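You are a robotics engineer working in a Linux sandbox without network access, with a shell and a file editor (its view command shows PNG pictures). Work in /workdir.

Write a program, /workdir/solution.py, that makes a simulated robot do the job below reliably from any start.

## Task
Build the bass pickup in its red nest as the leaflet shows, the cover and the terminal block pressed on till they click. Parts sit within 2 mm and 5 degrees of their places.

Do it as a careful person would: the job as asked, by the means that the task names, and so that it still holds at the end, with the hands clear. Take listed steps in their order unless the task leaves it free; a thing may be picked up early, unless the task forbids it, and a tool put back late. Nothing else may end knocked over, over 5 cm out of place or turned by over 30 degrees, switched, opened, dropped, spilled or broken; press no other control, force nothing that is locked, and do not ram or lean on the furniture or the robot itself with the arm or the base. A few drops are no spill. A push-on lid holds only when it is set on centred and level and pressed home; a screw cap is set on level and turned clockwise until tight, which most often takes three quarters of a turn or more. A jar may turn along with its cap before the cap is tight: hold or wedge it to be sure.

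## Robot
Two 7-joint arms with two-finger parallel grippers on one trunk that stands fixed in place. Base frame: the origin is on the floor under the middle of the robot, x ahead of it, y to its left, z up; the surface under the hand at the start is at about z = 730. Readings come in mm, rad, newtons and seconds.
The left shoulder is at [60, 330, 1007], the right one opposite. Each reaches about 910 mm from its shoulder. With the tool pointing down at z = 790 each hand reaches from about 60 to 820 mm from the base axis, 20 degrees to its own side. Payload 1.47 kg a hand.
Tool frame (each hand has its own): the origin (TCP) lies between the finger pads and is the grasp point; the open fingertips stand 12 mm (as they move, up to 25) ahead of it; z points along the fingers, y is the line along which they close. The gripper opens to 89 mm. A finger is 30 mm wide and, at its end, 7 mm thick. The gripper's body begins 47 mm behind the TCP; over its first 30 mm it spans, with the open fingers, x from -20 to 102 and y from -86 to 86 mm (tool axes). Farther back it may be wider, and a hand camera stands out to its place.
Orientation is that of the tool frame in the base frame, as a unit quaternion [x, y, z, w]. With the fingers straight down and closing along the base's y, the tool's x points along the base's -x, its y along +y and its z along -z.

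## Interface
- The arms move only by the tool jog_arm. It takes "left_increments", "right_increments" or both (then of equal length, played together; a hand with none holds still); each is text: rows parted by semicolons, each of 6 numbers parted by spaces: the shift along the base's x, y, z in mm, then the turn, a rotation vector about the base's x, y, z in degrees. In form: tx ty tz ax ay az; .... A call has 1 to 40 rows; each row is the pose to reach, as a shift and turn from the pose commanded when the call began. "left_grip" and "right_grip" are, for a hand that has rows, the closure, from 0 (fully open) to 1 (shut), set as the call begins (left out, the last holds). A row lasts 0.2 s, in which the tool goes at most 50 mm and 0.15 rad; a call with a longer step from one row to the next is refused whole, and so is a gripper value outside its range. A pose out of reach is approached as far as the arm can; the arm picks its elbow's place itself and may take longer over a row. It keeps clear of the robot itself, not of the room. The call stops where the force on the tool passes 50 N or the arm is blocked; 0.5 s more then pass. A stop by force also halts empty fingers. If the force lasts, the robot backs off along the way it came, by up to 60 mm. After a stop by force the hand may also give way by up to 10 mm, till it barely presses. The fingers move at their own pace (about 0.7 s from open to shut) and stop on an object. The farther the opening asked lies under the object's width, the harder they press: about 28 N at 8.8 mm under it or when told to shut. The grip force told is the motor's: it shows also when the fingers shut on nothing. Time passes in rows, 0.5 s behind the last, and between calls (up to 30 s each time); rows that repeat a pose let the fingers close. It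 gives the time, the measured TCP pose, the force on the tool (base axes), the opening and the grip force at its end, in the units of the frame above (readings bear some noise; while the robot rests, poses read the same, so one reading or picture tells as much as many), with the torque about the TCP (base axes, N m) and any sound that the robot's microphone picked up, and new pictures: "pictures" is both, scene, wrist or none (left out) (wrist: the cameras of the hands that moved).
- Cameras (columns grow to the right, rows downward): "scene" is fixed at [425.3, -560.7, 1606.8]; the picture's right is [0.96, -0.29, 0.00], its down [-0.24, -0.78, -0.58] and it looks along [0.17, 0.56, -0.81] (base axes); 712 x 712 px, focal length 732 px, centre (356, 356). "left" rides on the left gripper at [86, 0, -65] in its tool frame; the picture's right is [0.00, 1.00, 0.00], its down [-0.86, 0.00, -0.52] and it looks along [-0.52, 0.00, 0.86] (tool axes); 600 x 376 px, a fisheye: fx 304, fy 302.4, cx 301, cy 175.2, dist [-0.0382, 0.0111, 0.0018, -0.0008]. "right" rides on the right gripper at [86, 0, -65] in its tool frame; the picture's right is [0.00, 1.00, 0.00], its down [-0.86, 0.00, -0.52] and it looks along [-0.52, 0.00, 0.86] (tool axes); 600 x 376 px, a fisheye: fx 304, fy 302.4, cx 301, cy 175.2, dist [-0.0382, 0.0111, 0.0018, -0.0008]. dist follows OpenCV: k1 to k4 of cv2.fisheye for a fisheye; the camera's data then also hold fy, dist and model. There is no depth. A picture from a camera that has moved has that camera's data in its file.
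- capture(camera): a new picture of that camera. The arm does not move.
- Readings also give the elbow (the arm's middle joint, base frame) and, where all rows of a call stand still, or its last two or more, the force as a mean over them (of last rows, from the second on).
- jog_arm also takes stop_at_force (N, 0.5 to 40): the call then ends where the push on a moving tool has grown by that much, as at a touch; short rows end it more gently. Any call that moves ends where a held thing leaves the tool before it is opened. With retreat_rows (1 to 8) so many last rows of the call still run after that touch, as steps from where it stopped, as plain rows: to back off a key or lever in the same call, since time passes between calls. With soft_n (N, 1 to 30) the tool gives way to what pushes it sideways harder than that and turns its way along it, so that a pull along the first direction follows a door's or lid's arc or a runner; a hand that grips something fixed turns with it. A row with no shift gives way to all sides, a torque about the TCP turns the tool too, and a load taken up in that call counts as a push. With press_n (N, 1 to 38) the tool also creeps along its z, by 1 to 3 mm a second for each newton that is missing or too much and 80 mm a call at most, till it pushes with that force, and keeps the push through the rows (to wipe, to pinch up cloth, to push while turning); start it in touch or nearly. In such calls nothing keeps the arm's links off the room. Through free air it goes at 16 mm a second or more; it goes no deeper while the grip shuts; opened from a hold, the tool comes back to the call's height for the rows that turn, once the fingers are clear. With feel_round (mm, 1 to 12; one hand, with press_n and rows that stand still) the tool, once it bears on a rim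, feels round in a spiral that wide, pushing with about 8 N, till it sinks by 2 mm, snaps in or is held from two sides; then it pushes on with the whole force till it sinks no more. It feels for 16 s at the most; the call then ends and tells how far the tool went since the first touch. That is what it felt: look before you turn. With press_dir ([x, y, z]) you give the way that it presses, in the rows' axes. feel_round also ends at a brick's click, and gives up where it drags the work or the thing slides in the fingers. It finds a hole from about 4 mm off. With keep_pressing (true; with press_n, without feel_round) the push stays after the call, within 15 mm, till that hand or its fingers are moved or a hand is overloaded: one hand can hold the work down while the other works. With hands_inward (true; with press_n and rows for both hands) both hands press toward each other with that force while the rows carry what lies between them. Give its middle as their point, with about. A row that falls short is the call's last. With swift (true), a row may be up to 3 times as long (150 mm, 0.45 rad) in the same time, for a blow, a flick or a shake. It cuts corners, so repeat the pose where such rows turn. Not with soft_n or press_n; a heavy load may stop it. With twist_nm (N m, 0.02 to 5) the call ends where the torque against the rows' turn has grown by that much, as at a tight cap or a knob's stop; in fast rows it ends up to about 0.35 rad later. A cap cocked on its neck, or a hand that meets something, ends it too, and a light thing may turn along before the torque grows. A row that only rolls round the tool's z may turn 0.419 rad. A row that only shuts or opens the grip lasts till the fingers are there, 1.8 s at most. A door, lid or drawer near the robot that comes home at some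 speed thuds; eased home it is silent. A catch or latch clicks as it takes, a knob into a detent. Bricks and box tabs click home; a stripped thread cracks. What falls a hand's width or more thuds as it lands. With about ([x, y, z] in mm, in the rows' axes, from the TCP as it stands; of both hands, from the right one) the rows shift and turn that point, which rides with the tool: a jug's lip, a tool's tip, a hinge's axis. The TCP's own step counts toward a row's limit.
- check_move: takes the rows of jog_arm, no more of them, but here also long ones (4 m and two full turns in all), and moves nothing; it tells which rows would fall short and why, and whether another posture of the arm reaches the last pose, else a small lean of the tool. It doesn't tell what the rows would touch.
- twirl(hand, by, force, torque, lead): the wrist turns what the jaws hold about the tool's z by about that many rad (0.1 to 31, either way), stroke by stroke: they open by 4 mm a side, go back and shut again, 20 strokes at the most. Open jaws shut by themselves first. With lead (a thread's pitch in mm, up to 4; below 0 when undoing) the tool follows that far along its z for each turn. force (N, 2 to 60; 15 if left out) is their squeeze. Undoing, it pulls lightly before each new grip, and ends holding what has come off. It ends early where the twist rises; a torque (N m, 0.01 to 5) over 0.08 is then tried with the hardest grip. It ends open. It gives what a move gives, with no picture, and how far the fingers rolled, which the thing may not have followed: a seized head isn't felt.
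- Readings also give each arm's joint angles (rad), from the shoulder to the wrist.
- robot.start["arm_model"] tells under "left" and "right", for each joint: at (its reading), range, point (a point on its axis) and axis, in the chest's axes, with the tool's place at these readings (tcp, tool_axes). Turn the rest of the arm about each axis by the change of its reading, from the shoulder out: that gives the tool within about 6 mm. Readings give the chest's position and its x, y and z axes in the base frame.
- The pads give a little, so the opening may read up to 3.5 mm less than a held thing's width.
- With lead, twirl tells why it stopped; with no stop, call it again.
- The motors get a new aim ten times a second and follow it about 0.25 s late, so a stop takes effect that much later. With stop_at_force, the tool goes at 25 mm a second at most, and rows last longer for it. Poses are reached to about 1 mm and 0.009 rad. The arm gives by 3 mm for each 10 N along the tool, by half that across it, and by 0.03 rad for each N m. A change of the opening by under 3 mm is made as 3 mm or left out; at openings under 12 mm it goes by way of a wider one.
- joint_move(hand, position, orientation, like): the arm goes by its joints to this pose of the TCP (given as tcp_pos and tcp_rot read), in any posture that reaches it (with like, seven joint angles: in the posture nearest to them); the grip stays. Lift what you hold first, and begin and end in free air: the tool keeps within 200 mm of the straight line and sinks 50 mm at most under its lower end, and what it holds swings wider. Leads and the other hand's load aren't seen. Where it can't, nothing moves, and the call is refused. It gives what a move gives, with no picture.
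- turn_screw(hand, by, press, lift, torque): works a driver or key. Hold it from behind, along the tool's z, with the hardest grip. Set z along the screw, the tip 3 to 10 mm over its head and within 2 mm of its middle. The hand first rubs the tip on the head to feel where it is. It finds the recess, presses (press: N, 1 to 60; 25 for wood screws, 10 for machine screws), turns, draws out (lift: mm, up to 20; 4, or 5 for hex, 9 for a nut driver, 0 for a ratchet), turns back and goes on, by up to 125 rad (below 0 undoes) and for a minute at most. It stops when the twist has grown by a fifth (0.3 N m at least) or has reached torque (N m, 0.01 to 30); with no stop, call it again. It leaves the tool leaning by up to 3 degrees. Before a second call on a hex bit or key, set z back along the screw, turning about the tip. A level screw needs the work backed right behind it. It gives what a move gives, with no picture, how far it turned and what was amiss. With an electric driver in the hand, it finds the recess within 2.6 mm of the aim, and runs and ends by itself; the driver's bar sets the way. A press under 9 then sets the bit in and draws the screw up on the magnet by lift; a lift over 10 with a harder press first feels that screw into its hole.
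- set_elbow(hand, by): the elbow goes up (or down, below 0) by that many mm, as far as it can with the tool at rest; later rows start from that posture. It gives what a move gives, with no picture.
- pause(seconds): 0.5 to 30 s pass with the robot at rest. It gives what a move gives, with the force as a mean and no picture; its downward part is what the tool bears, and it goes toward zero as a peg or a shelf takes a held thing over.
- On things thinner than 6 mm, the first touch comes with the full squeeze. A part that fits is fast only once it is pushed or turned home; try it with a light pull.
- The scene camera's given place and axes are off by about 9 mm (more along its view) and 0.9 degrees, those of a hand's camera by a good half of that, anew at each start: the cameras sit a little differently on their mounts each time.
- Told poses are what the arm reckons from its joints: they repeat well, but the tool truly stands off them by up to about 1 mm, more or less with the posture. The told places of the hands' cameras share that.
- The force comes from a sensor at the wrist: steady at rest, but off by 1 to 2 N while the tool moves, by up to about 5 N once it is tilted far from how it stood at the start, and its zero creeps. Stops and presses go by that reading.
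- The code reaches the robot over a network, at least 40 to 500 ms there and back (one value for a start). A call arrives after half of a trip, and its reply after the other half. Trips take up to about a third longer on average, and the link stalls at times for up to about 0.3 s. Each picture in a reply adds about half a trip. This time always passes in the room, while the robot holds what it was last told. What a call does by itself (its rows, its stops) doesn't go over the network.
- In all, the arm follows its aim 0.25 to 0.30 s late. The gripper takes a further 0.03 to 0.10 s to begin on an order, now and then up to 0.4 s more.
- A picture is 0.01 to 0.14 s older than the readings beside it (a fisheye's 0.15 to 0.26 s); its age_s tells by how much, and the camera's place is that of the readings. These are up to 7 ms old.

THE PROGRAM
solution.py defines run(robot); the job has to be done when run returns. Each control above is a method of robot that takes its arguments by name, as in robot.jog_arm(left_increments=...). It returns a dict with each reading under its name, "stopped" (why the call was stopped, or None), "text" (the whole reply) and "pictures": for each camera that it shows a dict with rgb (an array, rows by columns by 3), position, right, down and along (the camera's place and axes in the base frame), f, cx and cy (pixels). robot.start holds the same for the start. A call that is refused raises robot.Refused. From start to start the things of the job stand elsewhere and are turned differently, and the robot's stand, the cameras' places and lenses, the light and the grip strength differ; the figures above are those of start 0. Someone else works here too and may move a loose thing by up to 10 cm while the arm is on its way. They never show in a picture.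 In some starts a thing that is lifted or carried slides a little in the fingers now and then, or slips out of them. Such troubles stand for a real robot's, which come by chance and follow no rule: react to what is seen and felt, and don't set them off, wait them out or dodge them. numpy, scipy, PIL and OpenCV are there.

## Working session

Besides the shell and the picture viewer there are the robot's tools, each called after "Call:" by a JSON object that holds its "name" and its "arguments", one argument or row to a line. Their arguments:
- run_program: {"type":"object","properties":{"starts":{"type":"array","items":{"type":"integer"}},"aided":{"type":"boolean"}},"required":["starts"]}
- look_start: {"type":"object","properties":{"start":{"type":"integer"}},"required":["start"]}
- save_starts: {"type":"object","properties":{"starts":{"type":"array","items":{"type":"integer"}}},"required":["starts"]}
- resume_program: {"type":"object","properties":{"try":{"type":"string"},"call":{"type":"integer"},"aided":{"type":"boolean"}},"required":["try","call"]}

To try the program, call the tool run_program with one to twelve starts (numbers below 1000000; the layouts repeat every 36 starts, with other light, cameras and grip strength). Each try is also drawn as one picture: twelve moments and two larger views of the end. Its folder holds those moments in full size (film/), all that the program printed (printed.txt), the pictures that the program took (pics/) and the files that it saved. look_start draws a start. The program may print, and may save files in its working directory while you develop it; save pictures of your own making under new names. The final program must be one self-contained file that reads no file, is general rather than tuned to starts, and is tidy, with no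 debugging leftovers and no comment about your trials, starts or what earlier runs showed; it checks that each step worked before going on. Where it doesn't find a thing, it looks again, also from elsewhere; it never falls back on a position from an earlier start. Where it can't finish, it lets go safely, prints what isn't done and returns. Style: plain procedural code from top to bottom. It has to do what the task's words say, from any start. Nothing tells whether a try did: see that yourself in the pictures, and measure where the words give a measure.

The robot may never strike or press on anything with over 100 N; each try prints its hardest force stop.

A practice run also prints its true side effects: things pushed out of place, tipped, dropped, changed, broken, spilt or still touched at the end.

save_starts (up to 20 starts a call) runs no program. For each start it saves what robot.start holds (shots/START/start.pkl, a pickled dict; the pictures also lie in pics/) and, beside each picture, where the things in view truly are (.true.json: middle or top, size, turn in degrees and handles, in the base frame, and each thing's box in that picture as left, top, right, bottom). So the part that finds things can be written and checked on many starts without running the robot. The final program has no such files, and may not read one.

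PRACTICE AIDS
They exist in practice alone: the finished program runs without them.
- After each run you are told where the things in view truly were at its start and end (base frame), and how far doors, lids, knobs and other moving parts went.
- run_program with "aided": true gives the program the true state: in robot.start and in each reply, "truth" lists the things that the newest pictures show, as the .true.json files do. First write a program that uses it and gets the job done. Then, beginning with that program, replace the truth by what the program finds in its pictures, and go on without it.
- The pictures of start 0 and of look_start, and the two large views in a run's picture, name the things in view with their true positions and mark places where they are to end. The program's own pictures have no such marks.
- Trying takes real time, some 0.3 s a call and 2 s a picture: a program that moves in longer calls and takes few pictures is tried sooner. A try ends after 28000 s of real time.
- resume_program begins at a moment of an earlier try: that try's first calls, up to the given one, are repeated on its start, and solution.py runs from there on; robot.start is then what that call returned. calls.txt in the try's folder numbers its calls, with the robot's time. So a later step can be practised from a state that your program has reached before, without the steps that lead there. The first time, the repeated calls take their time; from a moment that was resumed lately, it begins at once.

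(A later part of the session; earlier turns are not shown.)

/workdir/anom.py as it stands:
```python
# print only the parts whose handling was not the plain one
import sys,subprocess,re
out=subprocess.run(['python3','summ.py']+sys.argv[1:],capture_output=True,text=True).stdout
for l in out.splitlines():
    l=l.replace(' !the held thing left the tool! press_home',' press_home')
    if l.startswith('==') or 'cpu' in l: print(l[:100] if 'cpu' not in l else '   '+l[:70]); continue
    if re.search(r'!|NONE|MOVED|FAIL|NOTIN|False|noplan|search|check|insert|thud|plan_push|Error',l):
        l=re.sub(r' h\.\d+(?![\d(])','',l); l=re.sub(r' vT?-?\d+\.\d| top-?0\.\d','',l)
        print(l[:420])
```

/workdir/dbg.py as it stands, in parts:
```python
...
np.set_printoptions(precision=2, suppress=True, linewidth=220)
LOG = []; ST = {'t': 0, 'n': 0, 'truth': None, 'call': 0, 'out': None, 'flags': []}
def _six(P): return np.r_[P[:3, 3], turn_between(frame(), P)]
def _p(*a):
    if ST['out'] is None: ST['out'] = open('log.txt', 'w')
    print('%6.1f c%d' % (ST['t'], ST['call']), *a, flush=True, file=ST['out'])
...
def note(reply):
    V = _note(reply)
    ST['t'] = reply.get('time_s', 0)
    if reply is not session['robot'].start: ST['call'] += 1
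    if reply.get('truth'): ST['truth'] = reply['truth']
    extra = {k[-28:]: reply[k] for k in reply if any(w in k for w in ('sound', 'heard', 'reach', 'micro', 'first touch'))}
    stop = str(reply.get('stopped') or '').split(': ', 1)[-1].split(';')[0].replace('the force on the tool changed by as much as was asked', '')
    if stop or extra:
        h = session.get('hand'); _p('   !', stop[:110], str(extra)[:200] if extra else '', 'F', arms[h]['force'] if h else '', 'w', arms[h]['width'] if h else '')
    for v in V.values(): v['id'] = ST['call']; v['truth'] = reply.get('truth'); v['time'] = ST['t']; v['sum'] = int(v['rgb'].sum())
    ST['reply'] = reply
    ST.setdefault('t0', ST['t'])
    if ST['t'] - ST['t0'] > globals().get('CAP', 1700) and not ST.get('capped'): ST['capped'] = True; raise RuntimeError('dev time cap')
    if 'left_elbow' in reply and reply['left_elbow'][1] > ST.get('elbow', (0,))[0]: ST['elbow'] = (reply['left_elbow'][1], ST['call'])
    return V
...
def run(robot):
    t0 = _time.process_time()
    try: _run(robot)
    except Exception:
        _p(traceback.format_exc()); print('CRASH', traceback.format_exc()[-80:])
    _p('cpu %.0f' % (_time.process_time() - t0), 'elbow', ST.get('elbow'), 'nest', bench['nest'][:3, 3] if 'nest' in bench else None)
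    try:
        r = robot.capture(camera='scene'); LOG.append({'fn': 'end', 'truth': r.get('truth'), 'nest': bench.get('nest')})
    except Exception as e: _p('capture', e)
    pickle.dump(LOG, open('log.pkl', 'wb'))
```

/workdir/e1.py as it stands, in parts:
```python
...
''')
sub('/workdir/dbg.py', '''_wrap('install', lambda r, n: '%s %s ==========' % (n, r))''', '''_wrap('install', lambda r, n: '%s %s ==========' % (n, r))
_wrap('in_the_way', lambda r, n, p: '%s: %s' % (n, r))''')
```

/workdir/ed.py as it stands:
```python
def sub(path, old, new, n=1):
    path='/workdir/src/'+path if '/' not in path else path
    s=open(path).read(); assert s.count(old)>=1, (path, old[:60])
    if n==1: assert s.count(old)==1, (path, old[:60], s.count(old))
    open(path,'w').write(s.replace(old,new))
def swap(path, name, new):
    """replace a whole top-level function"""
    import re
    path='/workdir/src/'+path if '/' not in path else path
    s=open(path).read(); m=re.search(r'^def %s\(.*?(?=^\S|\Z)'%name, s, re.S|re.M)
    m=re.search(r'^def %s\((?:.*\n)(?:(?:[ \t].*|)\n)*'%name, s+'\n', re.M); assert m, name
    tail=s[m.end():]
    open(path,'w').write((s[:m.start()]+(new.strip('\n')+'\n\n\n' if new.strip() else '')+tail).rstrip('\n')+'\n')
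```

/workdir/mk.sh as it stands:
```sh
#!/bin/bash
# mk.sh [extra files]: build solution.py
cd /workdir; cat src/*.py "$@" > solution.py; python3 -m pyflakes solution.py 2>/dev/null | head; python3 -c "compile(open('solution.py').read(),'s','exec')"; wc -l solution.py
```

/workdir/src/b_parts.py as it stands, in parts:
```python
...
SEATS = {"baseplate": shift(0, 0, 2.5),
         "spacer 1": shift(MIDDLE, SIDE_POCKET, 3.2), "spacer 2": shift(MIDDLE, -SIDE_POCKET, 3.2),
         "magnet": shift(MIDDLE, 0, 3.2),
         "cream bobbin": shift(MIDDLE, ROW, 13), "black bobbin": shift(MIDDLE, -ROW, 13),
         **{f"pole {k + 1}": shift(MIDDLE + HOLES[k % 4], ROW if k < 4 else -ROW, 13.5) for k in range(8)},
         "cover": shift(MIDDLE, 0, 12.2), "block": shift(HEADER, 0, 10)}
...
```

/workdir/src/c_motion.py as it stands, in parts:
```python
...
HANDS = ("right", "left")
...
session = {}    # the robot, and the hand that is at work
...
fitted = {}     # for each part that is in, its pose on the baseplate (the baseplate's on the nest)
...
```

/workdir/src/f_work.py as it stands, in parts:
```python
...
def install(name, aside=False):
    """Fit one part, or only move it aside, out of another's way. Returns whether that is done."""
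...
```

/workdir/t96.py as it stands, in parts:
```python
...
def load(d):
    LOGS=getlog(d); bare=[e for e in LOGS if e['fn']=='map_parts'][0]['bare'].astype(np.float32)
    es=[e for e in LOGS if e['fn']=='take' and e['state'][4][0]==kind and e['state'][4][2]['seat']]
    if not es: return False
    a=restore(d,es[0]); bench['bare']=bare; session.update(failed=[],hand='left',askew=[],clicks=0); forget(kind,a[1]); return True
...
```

```bash
cd /workdir && python3 anom.py runs/039_* | cut -c1-330
```

```text
== runs/039_start1008
   630.1 c281 cpu 29 elbow (594.9, 15) nest [702.49 -77.13 762.01]
== runs/039_start1009
157 spacer 1 :  x w5.7 T(l t-0 c1.2) !the held thing left the tool! insert spacer 1 lost search_near spacer True [620.72 352.32 7 x w5.7 T(l t-0 c1.2) feel[1.1,-0.1,0.0] in(0.9,0.0,0.2/1.0) fit(-0.3,0.1,0.1;-0.2,-0.4).53
351 black :  x w21.9 T(l t-0 c1.5) set_down black True insert black bobbin back x w21.9 T(l t-0 c1.5) in(0.3,-0.2,4.9/4.9) fit(0.5,-0.1,0.9;0.1,-0.7).42
   718.7 c307 cpu 52 elbow (586.1, 137) nest [652.44  72.8  762.27]
== runs/039_start1010
647 block :  x xMOVED search_near block True [567.87 137.09 74 x x w22.0 T(l t-22 c12.3 stage) set_down block True x w22.0 T(l t0 c0.8) feel[-0.6,1.1,-6.9] HEARD-snap in(0.2,0.9,-1.1/0.0)
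   651.9 c282 cpu 36 elbow (590.9, 128) nest [652.53  23.21 762.08]
== runs/039_start1011
   631.9 c269 cpu 36 elbow (615.9, 108) nest [652.85 -27.63 762.08]
== runs/039_start1012
865 block False :  x x w22.0 T(r t48 c21.8 stage) set_down block True !{'oached as far as the arm can': 'row 3 (row 3: joint 3,! x !{'oached as far as the arm can': 'row 1 (row 1: joint 3,! !{'oached as far as the arm can': 'row 3 (row 3: joint 3,! T(r t-0 c0.6 FAIL) !{'oached as far as the arm can': 'row 5 (row 5: joint 3,! !{'
   867.3 c385 cpu 62 elbow (553.0, 3) nest [ 702.68 -127.07  761.96]
== runs/039_start1013
252 spacer 2 :  x w5.5 T(l t-0 c1.2) !the held thing left the tool! insert spacer 2 lost search_near spacer True [705.42 279.11 7 x w5.5 T(l t-10 c1.2) feel[-1.2,0.3,-2.2] feel[-0.3,-1.1,0.0]? in(-1.2,-0.7,1.1/1.0) fit(-0.2,-0.6,0.0;0.2,0.6).58
372 cream :  x w21.8 T(l t33 c25.7 stage) h.90(-15.5,0.1,1.5) set_down cream True x w21.8 T(l t7 c1.5) !the held thing left the tool! insert cream bobbin lost search_near cream True [580.49  41.83 74 x w21.8 T(l t7 c1.5) in(0.3,-0.1,0.1/0.0) fit(1.0,0.2,-0.0;0.1,-0.6).91
497 pole 2 :  x w9.2 T(l t7 c3.1) h.47(8.0,1.4,0.0) feel[2.6,0.3,-0.2]? feel[-4.5,2.8,0.1]? NOTIN(-1.7,3.0,17.6/3.7) in(-0.4,-0.1,2.6/3.7) fit(-0.0,0.0,0.8;0.0,0.0).64
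887 block :  x x w21.8 T(r t-22 c13.3 stage) !the held thing left the tool! set_down block False search_near block True [ 608.3  -277.2   x x w21.8 T(r t-22 c11.8 stage) !the held thing left the tool! set_down block False search_near block True [ 608.66 -257.03  x x w21.8 T(r t-22 c11.3 stage) h.72(-1.6,-0.5,-0.1) set_down block
   891.2 c342 cpu 65 elbow (585.0, 18) nest [702.84  23.25 761.14]
== runs/039_start1014
634 block :  x x T(r t48 c20.8 stage FAIL) search_near block True [ 751.48 -114.67  x x w21.9 T(r t48 c24.3 stage) set_down block True x w21.9 T(r t-0 c0.5) feel[-0.8,0.9,-7.7] HEARD-snap in(-0.0,0.9,-1.2/0.0)
   638.4 c286 cpu 43 elbow (567.1, 83) nest [652.38 -26.81 761.76]
== runs/039_start1015
157 spacer 1 :  x w5.5 !the held thing left the tool! T(l t-0 c1.2) insert spacer 1 lost search_near spacer True [618.82 364.95 7 x w5.5 T(l t-0 c1.2) feel[0.5,-0.1,0.1] in(0.8,-0.2,0.8/1.0) fit(-0.2,0.2,-0.2;-0.3,-0.1).55
482 pole 6 :  x w9.1 T(r t7 c2.9) !the held thing left the tool! insert pole 6 lost search_near pole True [ 715.61 -186.03   x w9.7 T(r t7 c2.9) in(0.1,0.3,2.6/3.7) fit(0.0,-0.0,-0.5;0.0,0.0).46
   723.9 c308 cpu 56 elbow (600.1, 148) nest [652.5   73.19 762.17]
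== runs/039_start1016
117 baseplate :  MAP x w54.0 T(l t5 c0.3) !the held thing left the tool! insert baseplate lost search_near baseplate True [551.41 126.3 x w54.0 T(l t-0 c0.3) in(0.1,-0.1,-0.3/0.0) fit(0.7,0.1,0.3;-0.0,-0.6).53
301 cream :  x w22.0 T(l t-0 c1.6) !the held thing left the tool! insert cream bobbin lost search_near cream True [740.48 247.31 74 x w22.0 T(l t-0 c0.1) in(0.1,0.2,-0.1/0.0) fit(0.4,-0.2,-0.1;-0.2,-0.4).92
   751.5 c312 cpu 48 elbow (626.1, 312) nest [652.67  73.1  761.86]
== runs/039_start1017
269 spacer 2 :  x w5.6 !the held thing left the tool! T(l t14 c4.4) insert spacer 2 lost search_near spacer True [708.26 216.27 7 x w5.6 T(l t14 c4.4) feel[-0.6,-0.2,-0.1] in(-0.5,-0.0,0.1/1.0) fit(0.1,-0.2,0.1;0.2,-1.0).53
   725.1 c303 cpu 34 elbow (594.1, 15) nest [703.36 -77.18 762.35]
== runs/039_start1018
106 baseplate :  MAP xMOVED search_near baseplate True [541.23 -57.1 x w54.1 T(l t-0 c0.3) in(0.1,-0.5,0.5/0.0) fit(0.5,0.2,-0.1;0.4,-0.5).56
387 black :  x w22.1 T(l t14 c12.1 stage) h.42(-1.7,-0.0,0.6) set_down black True x w22.1 T(l t-0 c1.5) set_down black True insert black bobbin back x w22.1 T(l t-0 c1.5) feel[-0.8,0.6,-0.1]? in(-0.5,0.3,4.7/4.9) fit(0.4,0.0,-0.1;-0.1,-0.0).40
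   779.3 c313 cpu 49 elbow (575.1, 231) nest [652.47 -27.17 761.65]
== runs/039_start1019
145 baseplate :  MAP x w54.0 T(l t4 c0.3) !the held thing left the tool! insert baseplate lost search_near baseplate True [602.4  136.9 x w26.7 T(l t0 c4.3 stage) set_down baseplate True x w54.0 T(l t-0 c0.3) in(0.3,-0.1,-0.1/0.0) fit(0.7,0.2,-0.1;-0.1,-0.4).65
384 black :  x w0.0 T(l t8 c1.5 FAIL) search_near black True [443.31  71.88 74 x w21.9 T(l t-6 c1.6) in(0.2,-0.2,5.9/4.9) fit(0.2,-0.3,1.1;-0.1,-0.8).61
   729.5 c300 cpu 35 elbow (583.1, 181) nest [652.69 -26.89 761.53]
```

```bash
cd /workdir && grep -c "oached as far" runs/0[23]*/log.txt | grep -v ":0" ; grep -h "oached as far" runs/0[23]*/log.txt | sed 's/.*(row [0-9]*: //; s/(1 is.*//; s/;.*//' | sort | uniq -c; ls runs/039_start1012 | head; sed -n 278,297p runs/039_start1012/calls.txt | cut -c1-260; python3 - <<'EOF'
import pickle,glob
s=pickle.load(open(glob.glob('/workdir/shots/*/start.pkl')[0],'rb'))
m=s['arm_model']
print(m.keys())
for h in ('left','right'):
    print(h, m[h] if not isinstance(m[h],dict) else {k:(v if k!='joints' else [(j['at'],j['range'],j['axis'],j['point']) for j in v]) for k,v in m[h].items()})
EOF
```

```text
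runs/037_start333/log.txt:3
runs/039_start1012/log.txt:71
      3 joint 1 at its end 
     50 joint 3, 5 at its end 
      1 joint 3, 5, 6, 7 at its end 
     20 joint 3, 5, 7 at its end 
calls.txt
film
film.png
log.pkl
log.txt
pics
printed.txt
solution.py
278 665.3 s jog_arm
279 668.2 s jog_arm
280 670.0 s jog_arm
281 674.6 s jog_arm
282 682.3 s jog_arm
283 684.6 s jog_arm
284 685.6 s jog_arm
285 688.2 s jog_arm
286 689.4 s jog_arm
287 691.0 s jog_arm
288 697.5 s jog_arm
289 698.9 s jog_arm
290 700.8 s jog_arm
291 702.0 s jog_arm
292 703.8 s jog_arm
293 705.5 s jog_arm
294 707.1 s jog_arm
295 709.1 s jog_arm
296 710.1 s jog_arm
297 711.4 s jog_arm
dict_keys(['left', 'right'])
left {'at': [0.90286, -0.14678, -0.38554, 2.03191, -0.05812, 1.24651, -2.60194], 'range': [[-3.05433, 3.05433], [-2.02458, 2.05949], [-3.05433, 3.05433], [-0.05236, 3.15905], [-3.05433, 3.05433], [-1.65806, 3.10669], [-3.05433, 3.05433]], 'point': [[60.0, 330.0, 0.0], [60.0, 330.0, 0.0], [33.4, 363.7, 289.8], [78.7, 338.1, 297.0], [380.7, 162.5, 261.1], [380.7, 162.5, 261.1], [445.9, 123.4, 164.1]], 'axis': [[0.0, 0.0, -1.0], [0.7851, 0.6194, 0.0], [0.0906, -0.1149, -0.9892], [0.4971, 0.866, -0.055], [-0.8131, 0.487, 0.3188], [0.5139, 0.8579, 0.0001], [0.0001, -0.0001, 1.0]], 'slides': [False, False, False, False, False, False, False], 'tcp': [445.9, 123.5, 14.3], 'tool_axes': [[-1.0, 0.0001, 0.0001], [0.0001, 1.0, 0.0001], [-0.0001, 0.0001, -1.0]]}
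right {'at': [1.34321, -0.64699, -0.76934, 2.14396, -0.43476, 1.50116, -2.42444], 'range': [[-3.05433, 3.05433], [-2.02458, 2.05949], [-3.05433, 3.05433], [-0.05236, 3.15905], [-3.05433, 3.05433], [-1.65806, 3.10669], [-3.05433, 3.05433]], 'point': [[60.0, -330.0, 0.0], [60.0, -330.0, 0.0], [20.2, -502.0, 233.8], [62.5, -481.0, 256.5], [345.1, -277.7, 303.1], [345.1, -277.7, 303.1], [402.5, -227.8, 206.2]], 'axis': [[0.0, 0.0, 1.0], [-0.9742, 0.2256, 0.0], [-0.1359, -0.5872, 0.7979], [-0.5747, 0.7028, 0.4193], [0.7518, 0.6558, -0.0689], [-0.6574, 0.7535, -0.001], [0.0013, -0.0003, -1.0]], 'slides': [False, False, False, False, False, False, False], 'tcp': [402.7, -227.8, 56.4], 'tool_axes': [[-1.0, -0.0003, -0.0013], [-0.0003, 1.0, -0.0003], [0.0013, -0.0003, -1.0]]}
```

```bash
cd /workdir && cat mkrs.py; cat x2.py; python3 - <<'EOF'
from ed import *
sub('/workdir/dbg.py',"    ST['reply'] = reply\n","    ST['reply'] = reply\n    JOINTS.append((ST['call'], session.get('hand'), {h: (reply[h + '_joint angles'], reply[h + '_elbow'], reply[h + '_tcp_pos'], reply[h + '_tcp_rot']) for h in HANDS}))\n")
sub('/workdir/dbg.py',"LOG = []; ST","JOINTS = []; LOG = []; ST")
sub('/workdir/dbg.py',"    pickle.dump(LOG, open('log.pkl', 'wb'))","    pickle.dump(LOG, open('log.pkl', 'wb')); pickle.dump(JOINTS, open('joints.pkl', 'wb'))")
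EOF
```

```text
# mkrs.py RUN START CALL: writes rs.py, a dev add-on that resumes with the logged state and calls resumed()
import sys,pickle,base64,zlib
run,start,call=map(int,sys.argv[1:4])
L=pickle.load(open('/workdir/runs/%03d_start%d/log.pkl'%(run,start),'rb'))
e=[e for e in L if e.get('call',1e9)<=call and 'state' in e][-1]
bare=[x for x in L if x['fn']=='map_parts' and x['call']<=call][-1]['bare']
print(e['fn'],e['call'],e['hand'])
blob=base64.b64encode(zlib.compress(pickle.dumps((e['state'][:4],bare,e['hand']))))
open('/workdir/rs.py','w').write('''

import base64, zlib
def _run(robot):
    (a, b, l, f), bare, hand = pickle.loads(zlib.decompress(base64.b64decode(%r)))
    session.update(robot=robot, failed=[], askew=[], astray=set(), clicks=0, hand=hand)
    for d, s in ((arms, a), (bench, b), (loose, l), (fitted, f)): d.clear(); d.update(s)
    bench['bare'] = np.float32(bare); ST['call'] = %d
    note(robot.start)
    for h in HANDS: settle(h)
    resumed()
'''%(blob,call))

DROPS = {'todo': 0, 'rng': np.random.default_rng(1)}
_travel0 = travel
def travel(hand, goal, opening=None, load=(), look=False):
    if not load or not DROPS['todo'] or np.linalg.norm(goal[:2, 3] - bench['nest'][:2, 3]) > 80:
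        return _travel0(hand, goal, opening, load, look)
    DROPS['todo'] -= 1
    width = arms[hand]['width']; r = DROPS['rng']
    at = goal.copy(); at[:2, 3] = bench['nest'][:2, 3] + (r.uniform(-25, 25), r.uniform(-70, 60))
    _travel0(hand, at, None, load)
    jog(hand, between(aim(hand), shift(*r.uniform(-10, 10, 2)) @ aim(hand), 4), width + 10)
    _p('DROP at %s' % tool(hand)[:3, 3])
    jog(hand, between(aim(hand), raised(aim(hand), 12), 6))
    reply = jog(hand, [aim(hand)] * 2, 0)
    reply['view'] = None
    return reply
def resumed():
    for k in range(8):
        DROPS['todo'] = 1
        if ST['t'] > 2000 or not install('pole %d' % (k + 1)): break
```

```bash
cd /workdir && python3 mkrs.py 39 1012 281 && cat > x2.py <<'EOF'

def resumed():
    global CAP
    CAP = 75
    fitted.setdefault('cover', SEATS['cover'])
    try: install('block')
    except RuntimeError as e: _p(e)
EOF
./mk.sh dbg.py rs.py x2.py
```

```text
plan 281 right
2223 solution.py
```

Call:
{"name": "resume_program", "arguments": {
  "try": "039_start1012",
  "call": 281
}}

```text
start 1012: the program ran to its end; ended at 752 s after 39 calls; force stops 0; side effects: none; picture: runs/040_start1012/film.png
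truly, at the start (base frame, mm): pickup baseplate middle [513.0, -3.0, 748.0], turned 64.0 degrees; bar magnet middle [677.0, 65.0, 751.0], turned -90.0 degrees; maple spacer middle [667.0, 165.0, 751.0], turned -90.0 degrees; maple spacer middle [707.0, 165.0, 751.0], turned -90.0 degrees; black coil bobbin middle [662.0, 259.0, 746.0], turned 19.0 degrees; cream coil bobbin middle [817.0, 154.0, 746.0], turned -170.0 degrees; pole piece middle [726.0, -395.0, 751.0], turned -76.0 degrees; pole piece middle [529.0, -170.0, 751.0], turned 19.0 degrees; pole piece middle [490.0, -330.0, 741.0], turned -71.0 degrees; pole piece middle [756.0, -283.0, 751.0], turned -116.0 degrees; pole piece middle [626.0, -102.0, 751.0], turned -164.0 degrees; pole piece middle [684.0, -262.0, 751.0], turned -118.0 degrees; pole piece middle [629.0, -343.0, 751.0], turned 165.0 degrees; pole piece middle [807.0, -201.0, 751.0], turned 167.0 degrees; pickup cover middle [547.0, -423.0, 750.0], turned -16.0 degrees; terminal block middle [716.0, -425.0, 746.0], turned -23.0 degrees
truly, at the end (base frame, mm): pickup baseplate middle [703.0, -126.0, 772.0], turned -90.0 degrees; bar magnet middle [703.0, -116.0, 768.0], turned -90.0 degrees; maple spacer middle [723.0, -116.0, 768.0], turned 90.0 degrees; maple spacer middle [683.0, -116.0, 768.0], turned -90.0 degrees; black coil bobbin middle [692.0, -116.0, 778.0], turned 90.0 degrees; cream coil bobbin middle [715.0, -116.0, 778.0], turned -90.0 degrees; pole piece middle [692.0, -106.0, 778.0], turned 103.0 degrees; pole piece middle [692.0, -125.0, 779.0], turned 173.0 degrees; pole piece middle [692.0, -144.0, 779.0], turned -73.0 degrees; pole piece middle [692.0, -87.0, 778.0], turned 154.0 degrees; pole piece middle [715.0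, -88.0, 778.0], turned 27.0 degrees; pole piece middle [715.0, -107.0, 778.0], turned 35.0 degrees; pole piece middle [715.0, -145.0, 778.0], turned -135.0 degrees; pole piece middle [715.0, -126.0, 778.0], turned -165.0 degrees; pickup cover middle [703.0, -116.0, 777.0], turned 90.0 degrees; terminal block middle [577.0, -40.0, 747.0], turned 180.0 degrees
```

```bash
cd /workdir && cat > jl.py <<'EOF'
import pickle,sys,numpy as np
from scipy.spatial.transform import Rotation
np.set_printoptions(precision=2,suppress=True,linewidth=200)
J=pickle.load(open(sys.argv[1]+'/joints.pkl','rb'))
lo,hi=(int(sys.argv[2]),int(sys.argv[3])) if len(sys.argv)>2 else (0,1e9)
for c,h,r in J:
    if lo<=c<=hi and h:
        q,e,p,o=r[h]; R=Rotation.from_quat(o).as_matrix()
        print(c,h[0],np.array(q),np.round(e),np.round(p),'z',R[:,2],'yaw %.0f'%np.degrees(np.arctan2(-R[1,0],-R[0,0])))
EOF
python3 jl.py runs/040_start1012 281 300; grep -c "oached" runs/040_start1012/log.txt
```

```text
281 r [-2.97 -1.04  2.54  1.06  0.56  1.19 -3.01] [ 336. -312. 1117.] [ 737. -436.  802.] z [-0. -0. -1.] yaw -30
282 r [-2.96 -1.04  2.53  1.08  0.56  1.17 -3.02] [ 335. -311. 1119.] [ 737. -437.  801.] z [ 0.01 -0.   -1.  ] yaw -30
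283 r [-2.3  -0.88  2.2   1.94  1.44  0.29 -0.66] [ 255. -175. 1171.] [ 683. -411.  813.] z [ 0.53 -0.22 -0.82] yaw 158
284 r [-2.32 -1.04  2.22  1.8   2.2   0.18 -1.27] [ 274. -162. 1129.] [ 705. -420.  795.] z [ 0.68 -0.29 -0.67] yaw 157
285 r [-2.32 -1.03  2.22  1.8   2.19  0.18 -1.27] [ 274. -163. 1129.] [ 705. -420.  796.] z [ 0.68 -0.29 -0.67] yaw 157
286 r [-2.31 -1.11  2.21  1.78  2.27  0.21 -1.28] [ 278. -155. 1109.] [ 704. -420.  773.] z [ 0.68 -0.29 -0.67] yaw 157
287 r [-2.3  -1.12  2.19  1.78  2.29  0.22 -1.29] [ 277. -152. 1106.] [ 704. -419.  773.] z [ 0.69 -0.29 -0.67] yaw 157
288 r [-2.31 -1.06  2.21  1.8   2.24  0.19 -1.3 ] [ 274. -160. 1124.] [ 704. -419.  791.] z [ 0.69 -0.29 -0.67] yaw 157
289 r [-2.18 -0.74  2.78  1.58  2.91 -0.47  0.93] [ 209. -147. 1189.] [555. -40. 790.] z [ 0.5   0.   -0.87] yaw -0
290 r [-2.17 -0.77  2.78  1.57  2.91 -0.45  0.94] [ 211. -144. 1184.] [556. -40. 779.] z [ 0.5   0.   -0.87] yaw -0
291 r [-2.17 -0.79  2.78  1.57  2.92 -0.43  0.95] [ 212. -141. 1179.] [556. -40. 770.] z [ 0.5   0.   -0.87] yaw -0
292 r [-2.17 -0.79  2.78  1.57  2.92 -0.43  0.95] [ 212. -141. 1179.] [556. -40. 770.] z [ 0.5   0.   -0.87] yaw -0
293 r [-2.18 -0.75  2.78  1.57  2.91 -0.47  0.93] [ 209. -147. 1188.] [556. -40. 790.] z [ 0.5   0.   -0.87] yaw -0
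294 r [-2.19 -0.7   2.79  1.57  2.91 -0.51  0.91] [ 206. -155. 1199.] [555. -40. 815.] z [ 0.5   0.   -0.87] yaw -0
295 r [-2.53 -1.    3.06  0.95  3.06 -1.03  0.61] [ 287. -175. 1121.] [573. -40. 814.] z [ 0.21 -0.02 -0.98] yaw 0
296 r [-2.53 -1.07  3.06  0.82  3.05 -1.12  0.6 ] [ 294. -171. 1101.] [574. -40. 814.] z [ 0.19 -0.05 -0.98] yaw 1
297 r [-2.54 -1.13  3.06  0.72  3.06 -1.19  0.6 ] [ 299. -170. 1085.] [574. -41. 814.] z [ 0.17 -0.07 -0.98] yaw 0
298 r [-2.54 -1.13  3.06  0.72  3.06 -1.19  0.6 ] [ 299. -170. 1085.] [574. -41. 814.] z [ 0.17 -0.07 -0.98] yaw 0
299 r [-2.54 -1.18  3.07  0.66  3.06 -1.21  0.59] [ 302. -169. 1070.] [574. -42. 804.] z [ 0.16 -0.07 -0.98] yaw 1
300 r [-2.54 -1.18  3.06  0.58  3.06 -1.3   0.58] [ 303. -170. 1071.] [574. -42. 836.] z [ 0.16 -0.07 -0.98] yaw 1
19
```

```bash
cd /workdir && ./mk.sh dbg.py
```

```text
2205 solution.py
```

Call:
{"name": "run_program", "arguments": {
  "starts": [1012]
}}

```text
start 1012: the program ran to its end; ended at 1049 s after 423 calls; force stops 0; side effects: none; picture: runs/041_start1012/film.png
truly, at the start (base frame, mm): pickup baseplate middle [513.0, -3.0, 748.0], turned 64.0 degrees; bar magnet middle [677.0, 65.0, 751.0], turned -90.0 degrees; maple spacer middle [667.0, 165.0, 751.0], turned -90.0 degrees; maple spacer middle [707.0, 165.0, 751.0], turned -90.0 degrees; black coil bobbin middle [662.0, 259.0, 746.0], turned 19.0 degrees; cream coil bobbin middle [817.0, 154.0, 746.0], turned -170.0 degrees; pole piece middle [726.0, -395.0, 751.0], turned -76.0 degrees; pole piece middle [529.0, -170.0, 751.0], turned 19.0 degrees; pole piece middle [490.0, -330.0, 741.0], turned -71.0 degrees; pole piece middle [756.0, -283.0, 751.0], turned -116.0 degrees;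 pole piece middle [626.0, -102.0, 751.0], turned -164.0 degrees; pole piece middle [684.0, -262.0, 751.0], turned -118.0 degrees; pole piece middle [629.0, -343.0, 751.0], turned 165.0 degrees; pole piece middle [807.0, -201.0, 751.0], turned 167.0 degrees; pickup cover middle [547.0, -423.0, 750.0], turned -16.0 degrees; terminal block middle [716.0, -425.0, 746.0], turned -23.0 degrees
truly, at the end (base frame, mm): pickup baseplate middle [703.0, -126.0, 772.0], turned -90.0 degrees; bar magnet middle [703.0, -116.0, 768.0], turned -90.0 degrees; maple spacer middle [683.0, -116.0, 768.0], turned -90.0 degrees; black coil bobbin middle [691.0, -117.0, 778.0], turned -90.0 degrees; cream coil bobbin middle [715.0, -116.0, 778.0], turned -90.0 degrees; pole piece middle [691.0, -126.0, 779.0], turned 104.0 degrees; pole piece middle [691.0, -107.0, 778.0], turned 173.0 degrees; pole piece middle [692.0, -145.0, 779.0], turned -76.0 degrees; pole piece middle [691.0, -88.0, 778.0], turned 127.0 degrees; pole piece middle [715.0, -88.0, 778.0], turned -87.0 degrees; pole piece middle [715.0, -126.0, 778.0], turned -86.0 degrees; pole piece middle [715.0, -107.0, 778.0], turned 75.0 degrees; pole piece middle [715.0, -145.0, 778.0], turned -166.0 degrees; pickup cover middle [703.0, -116.0, 777.0], turned 91.0 degrees
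Not done: block
```

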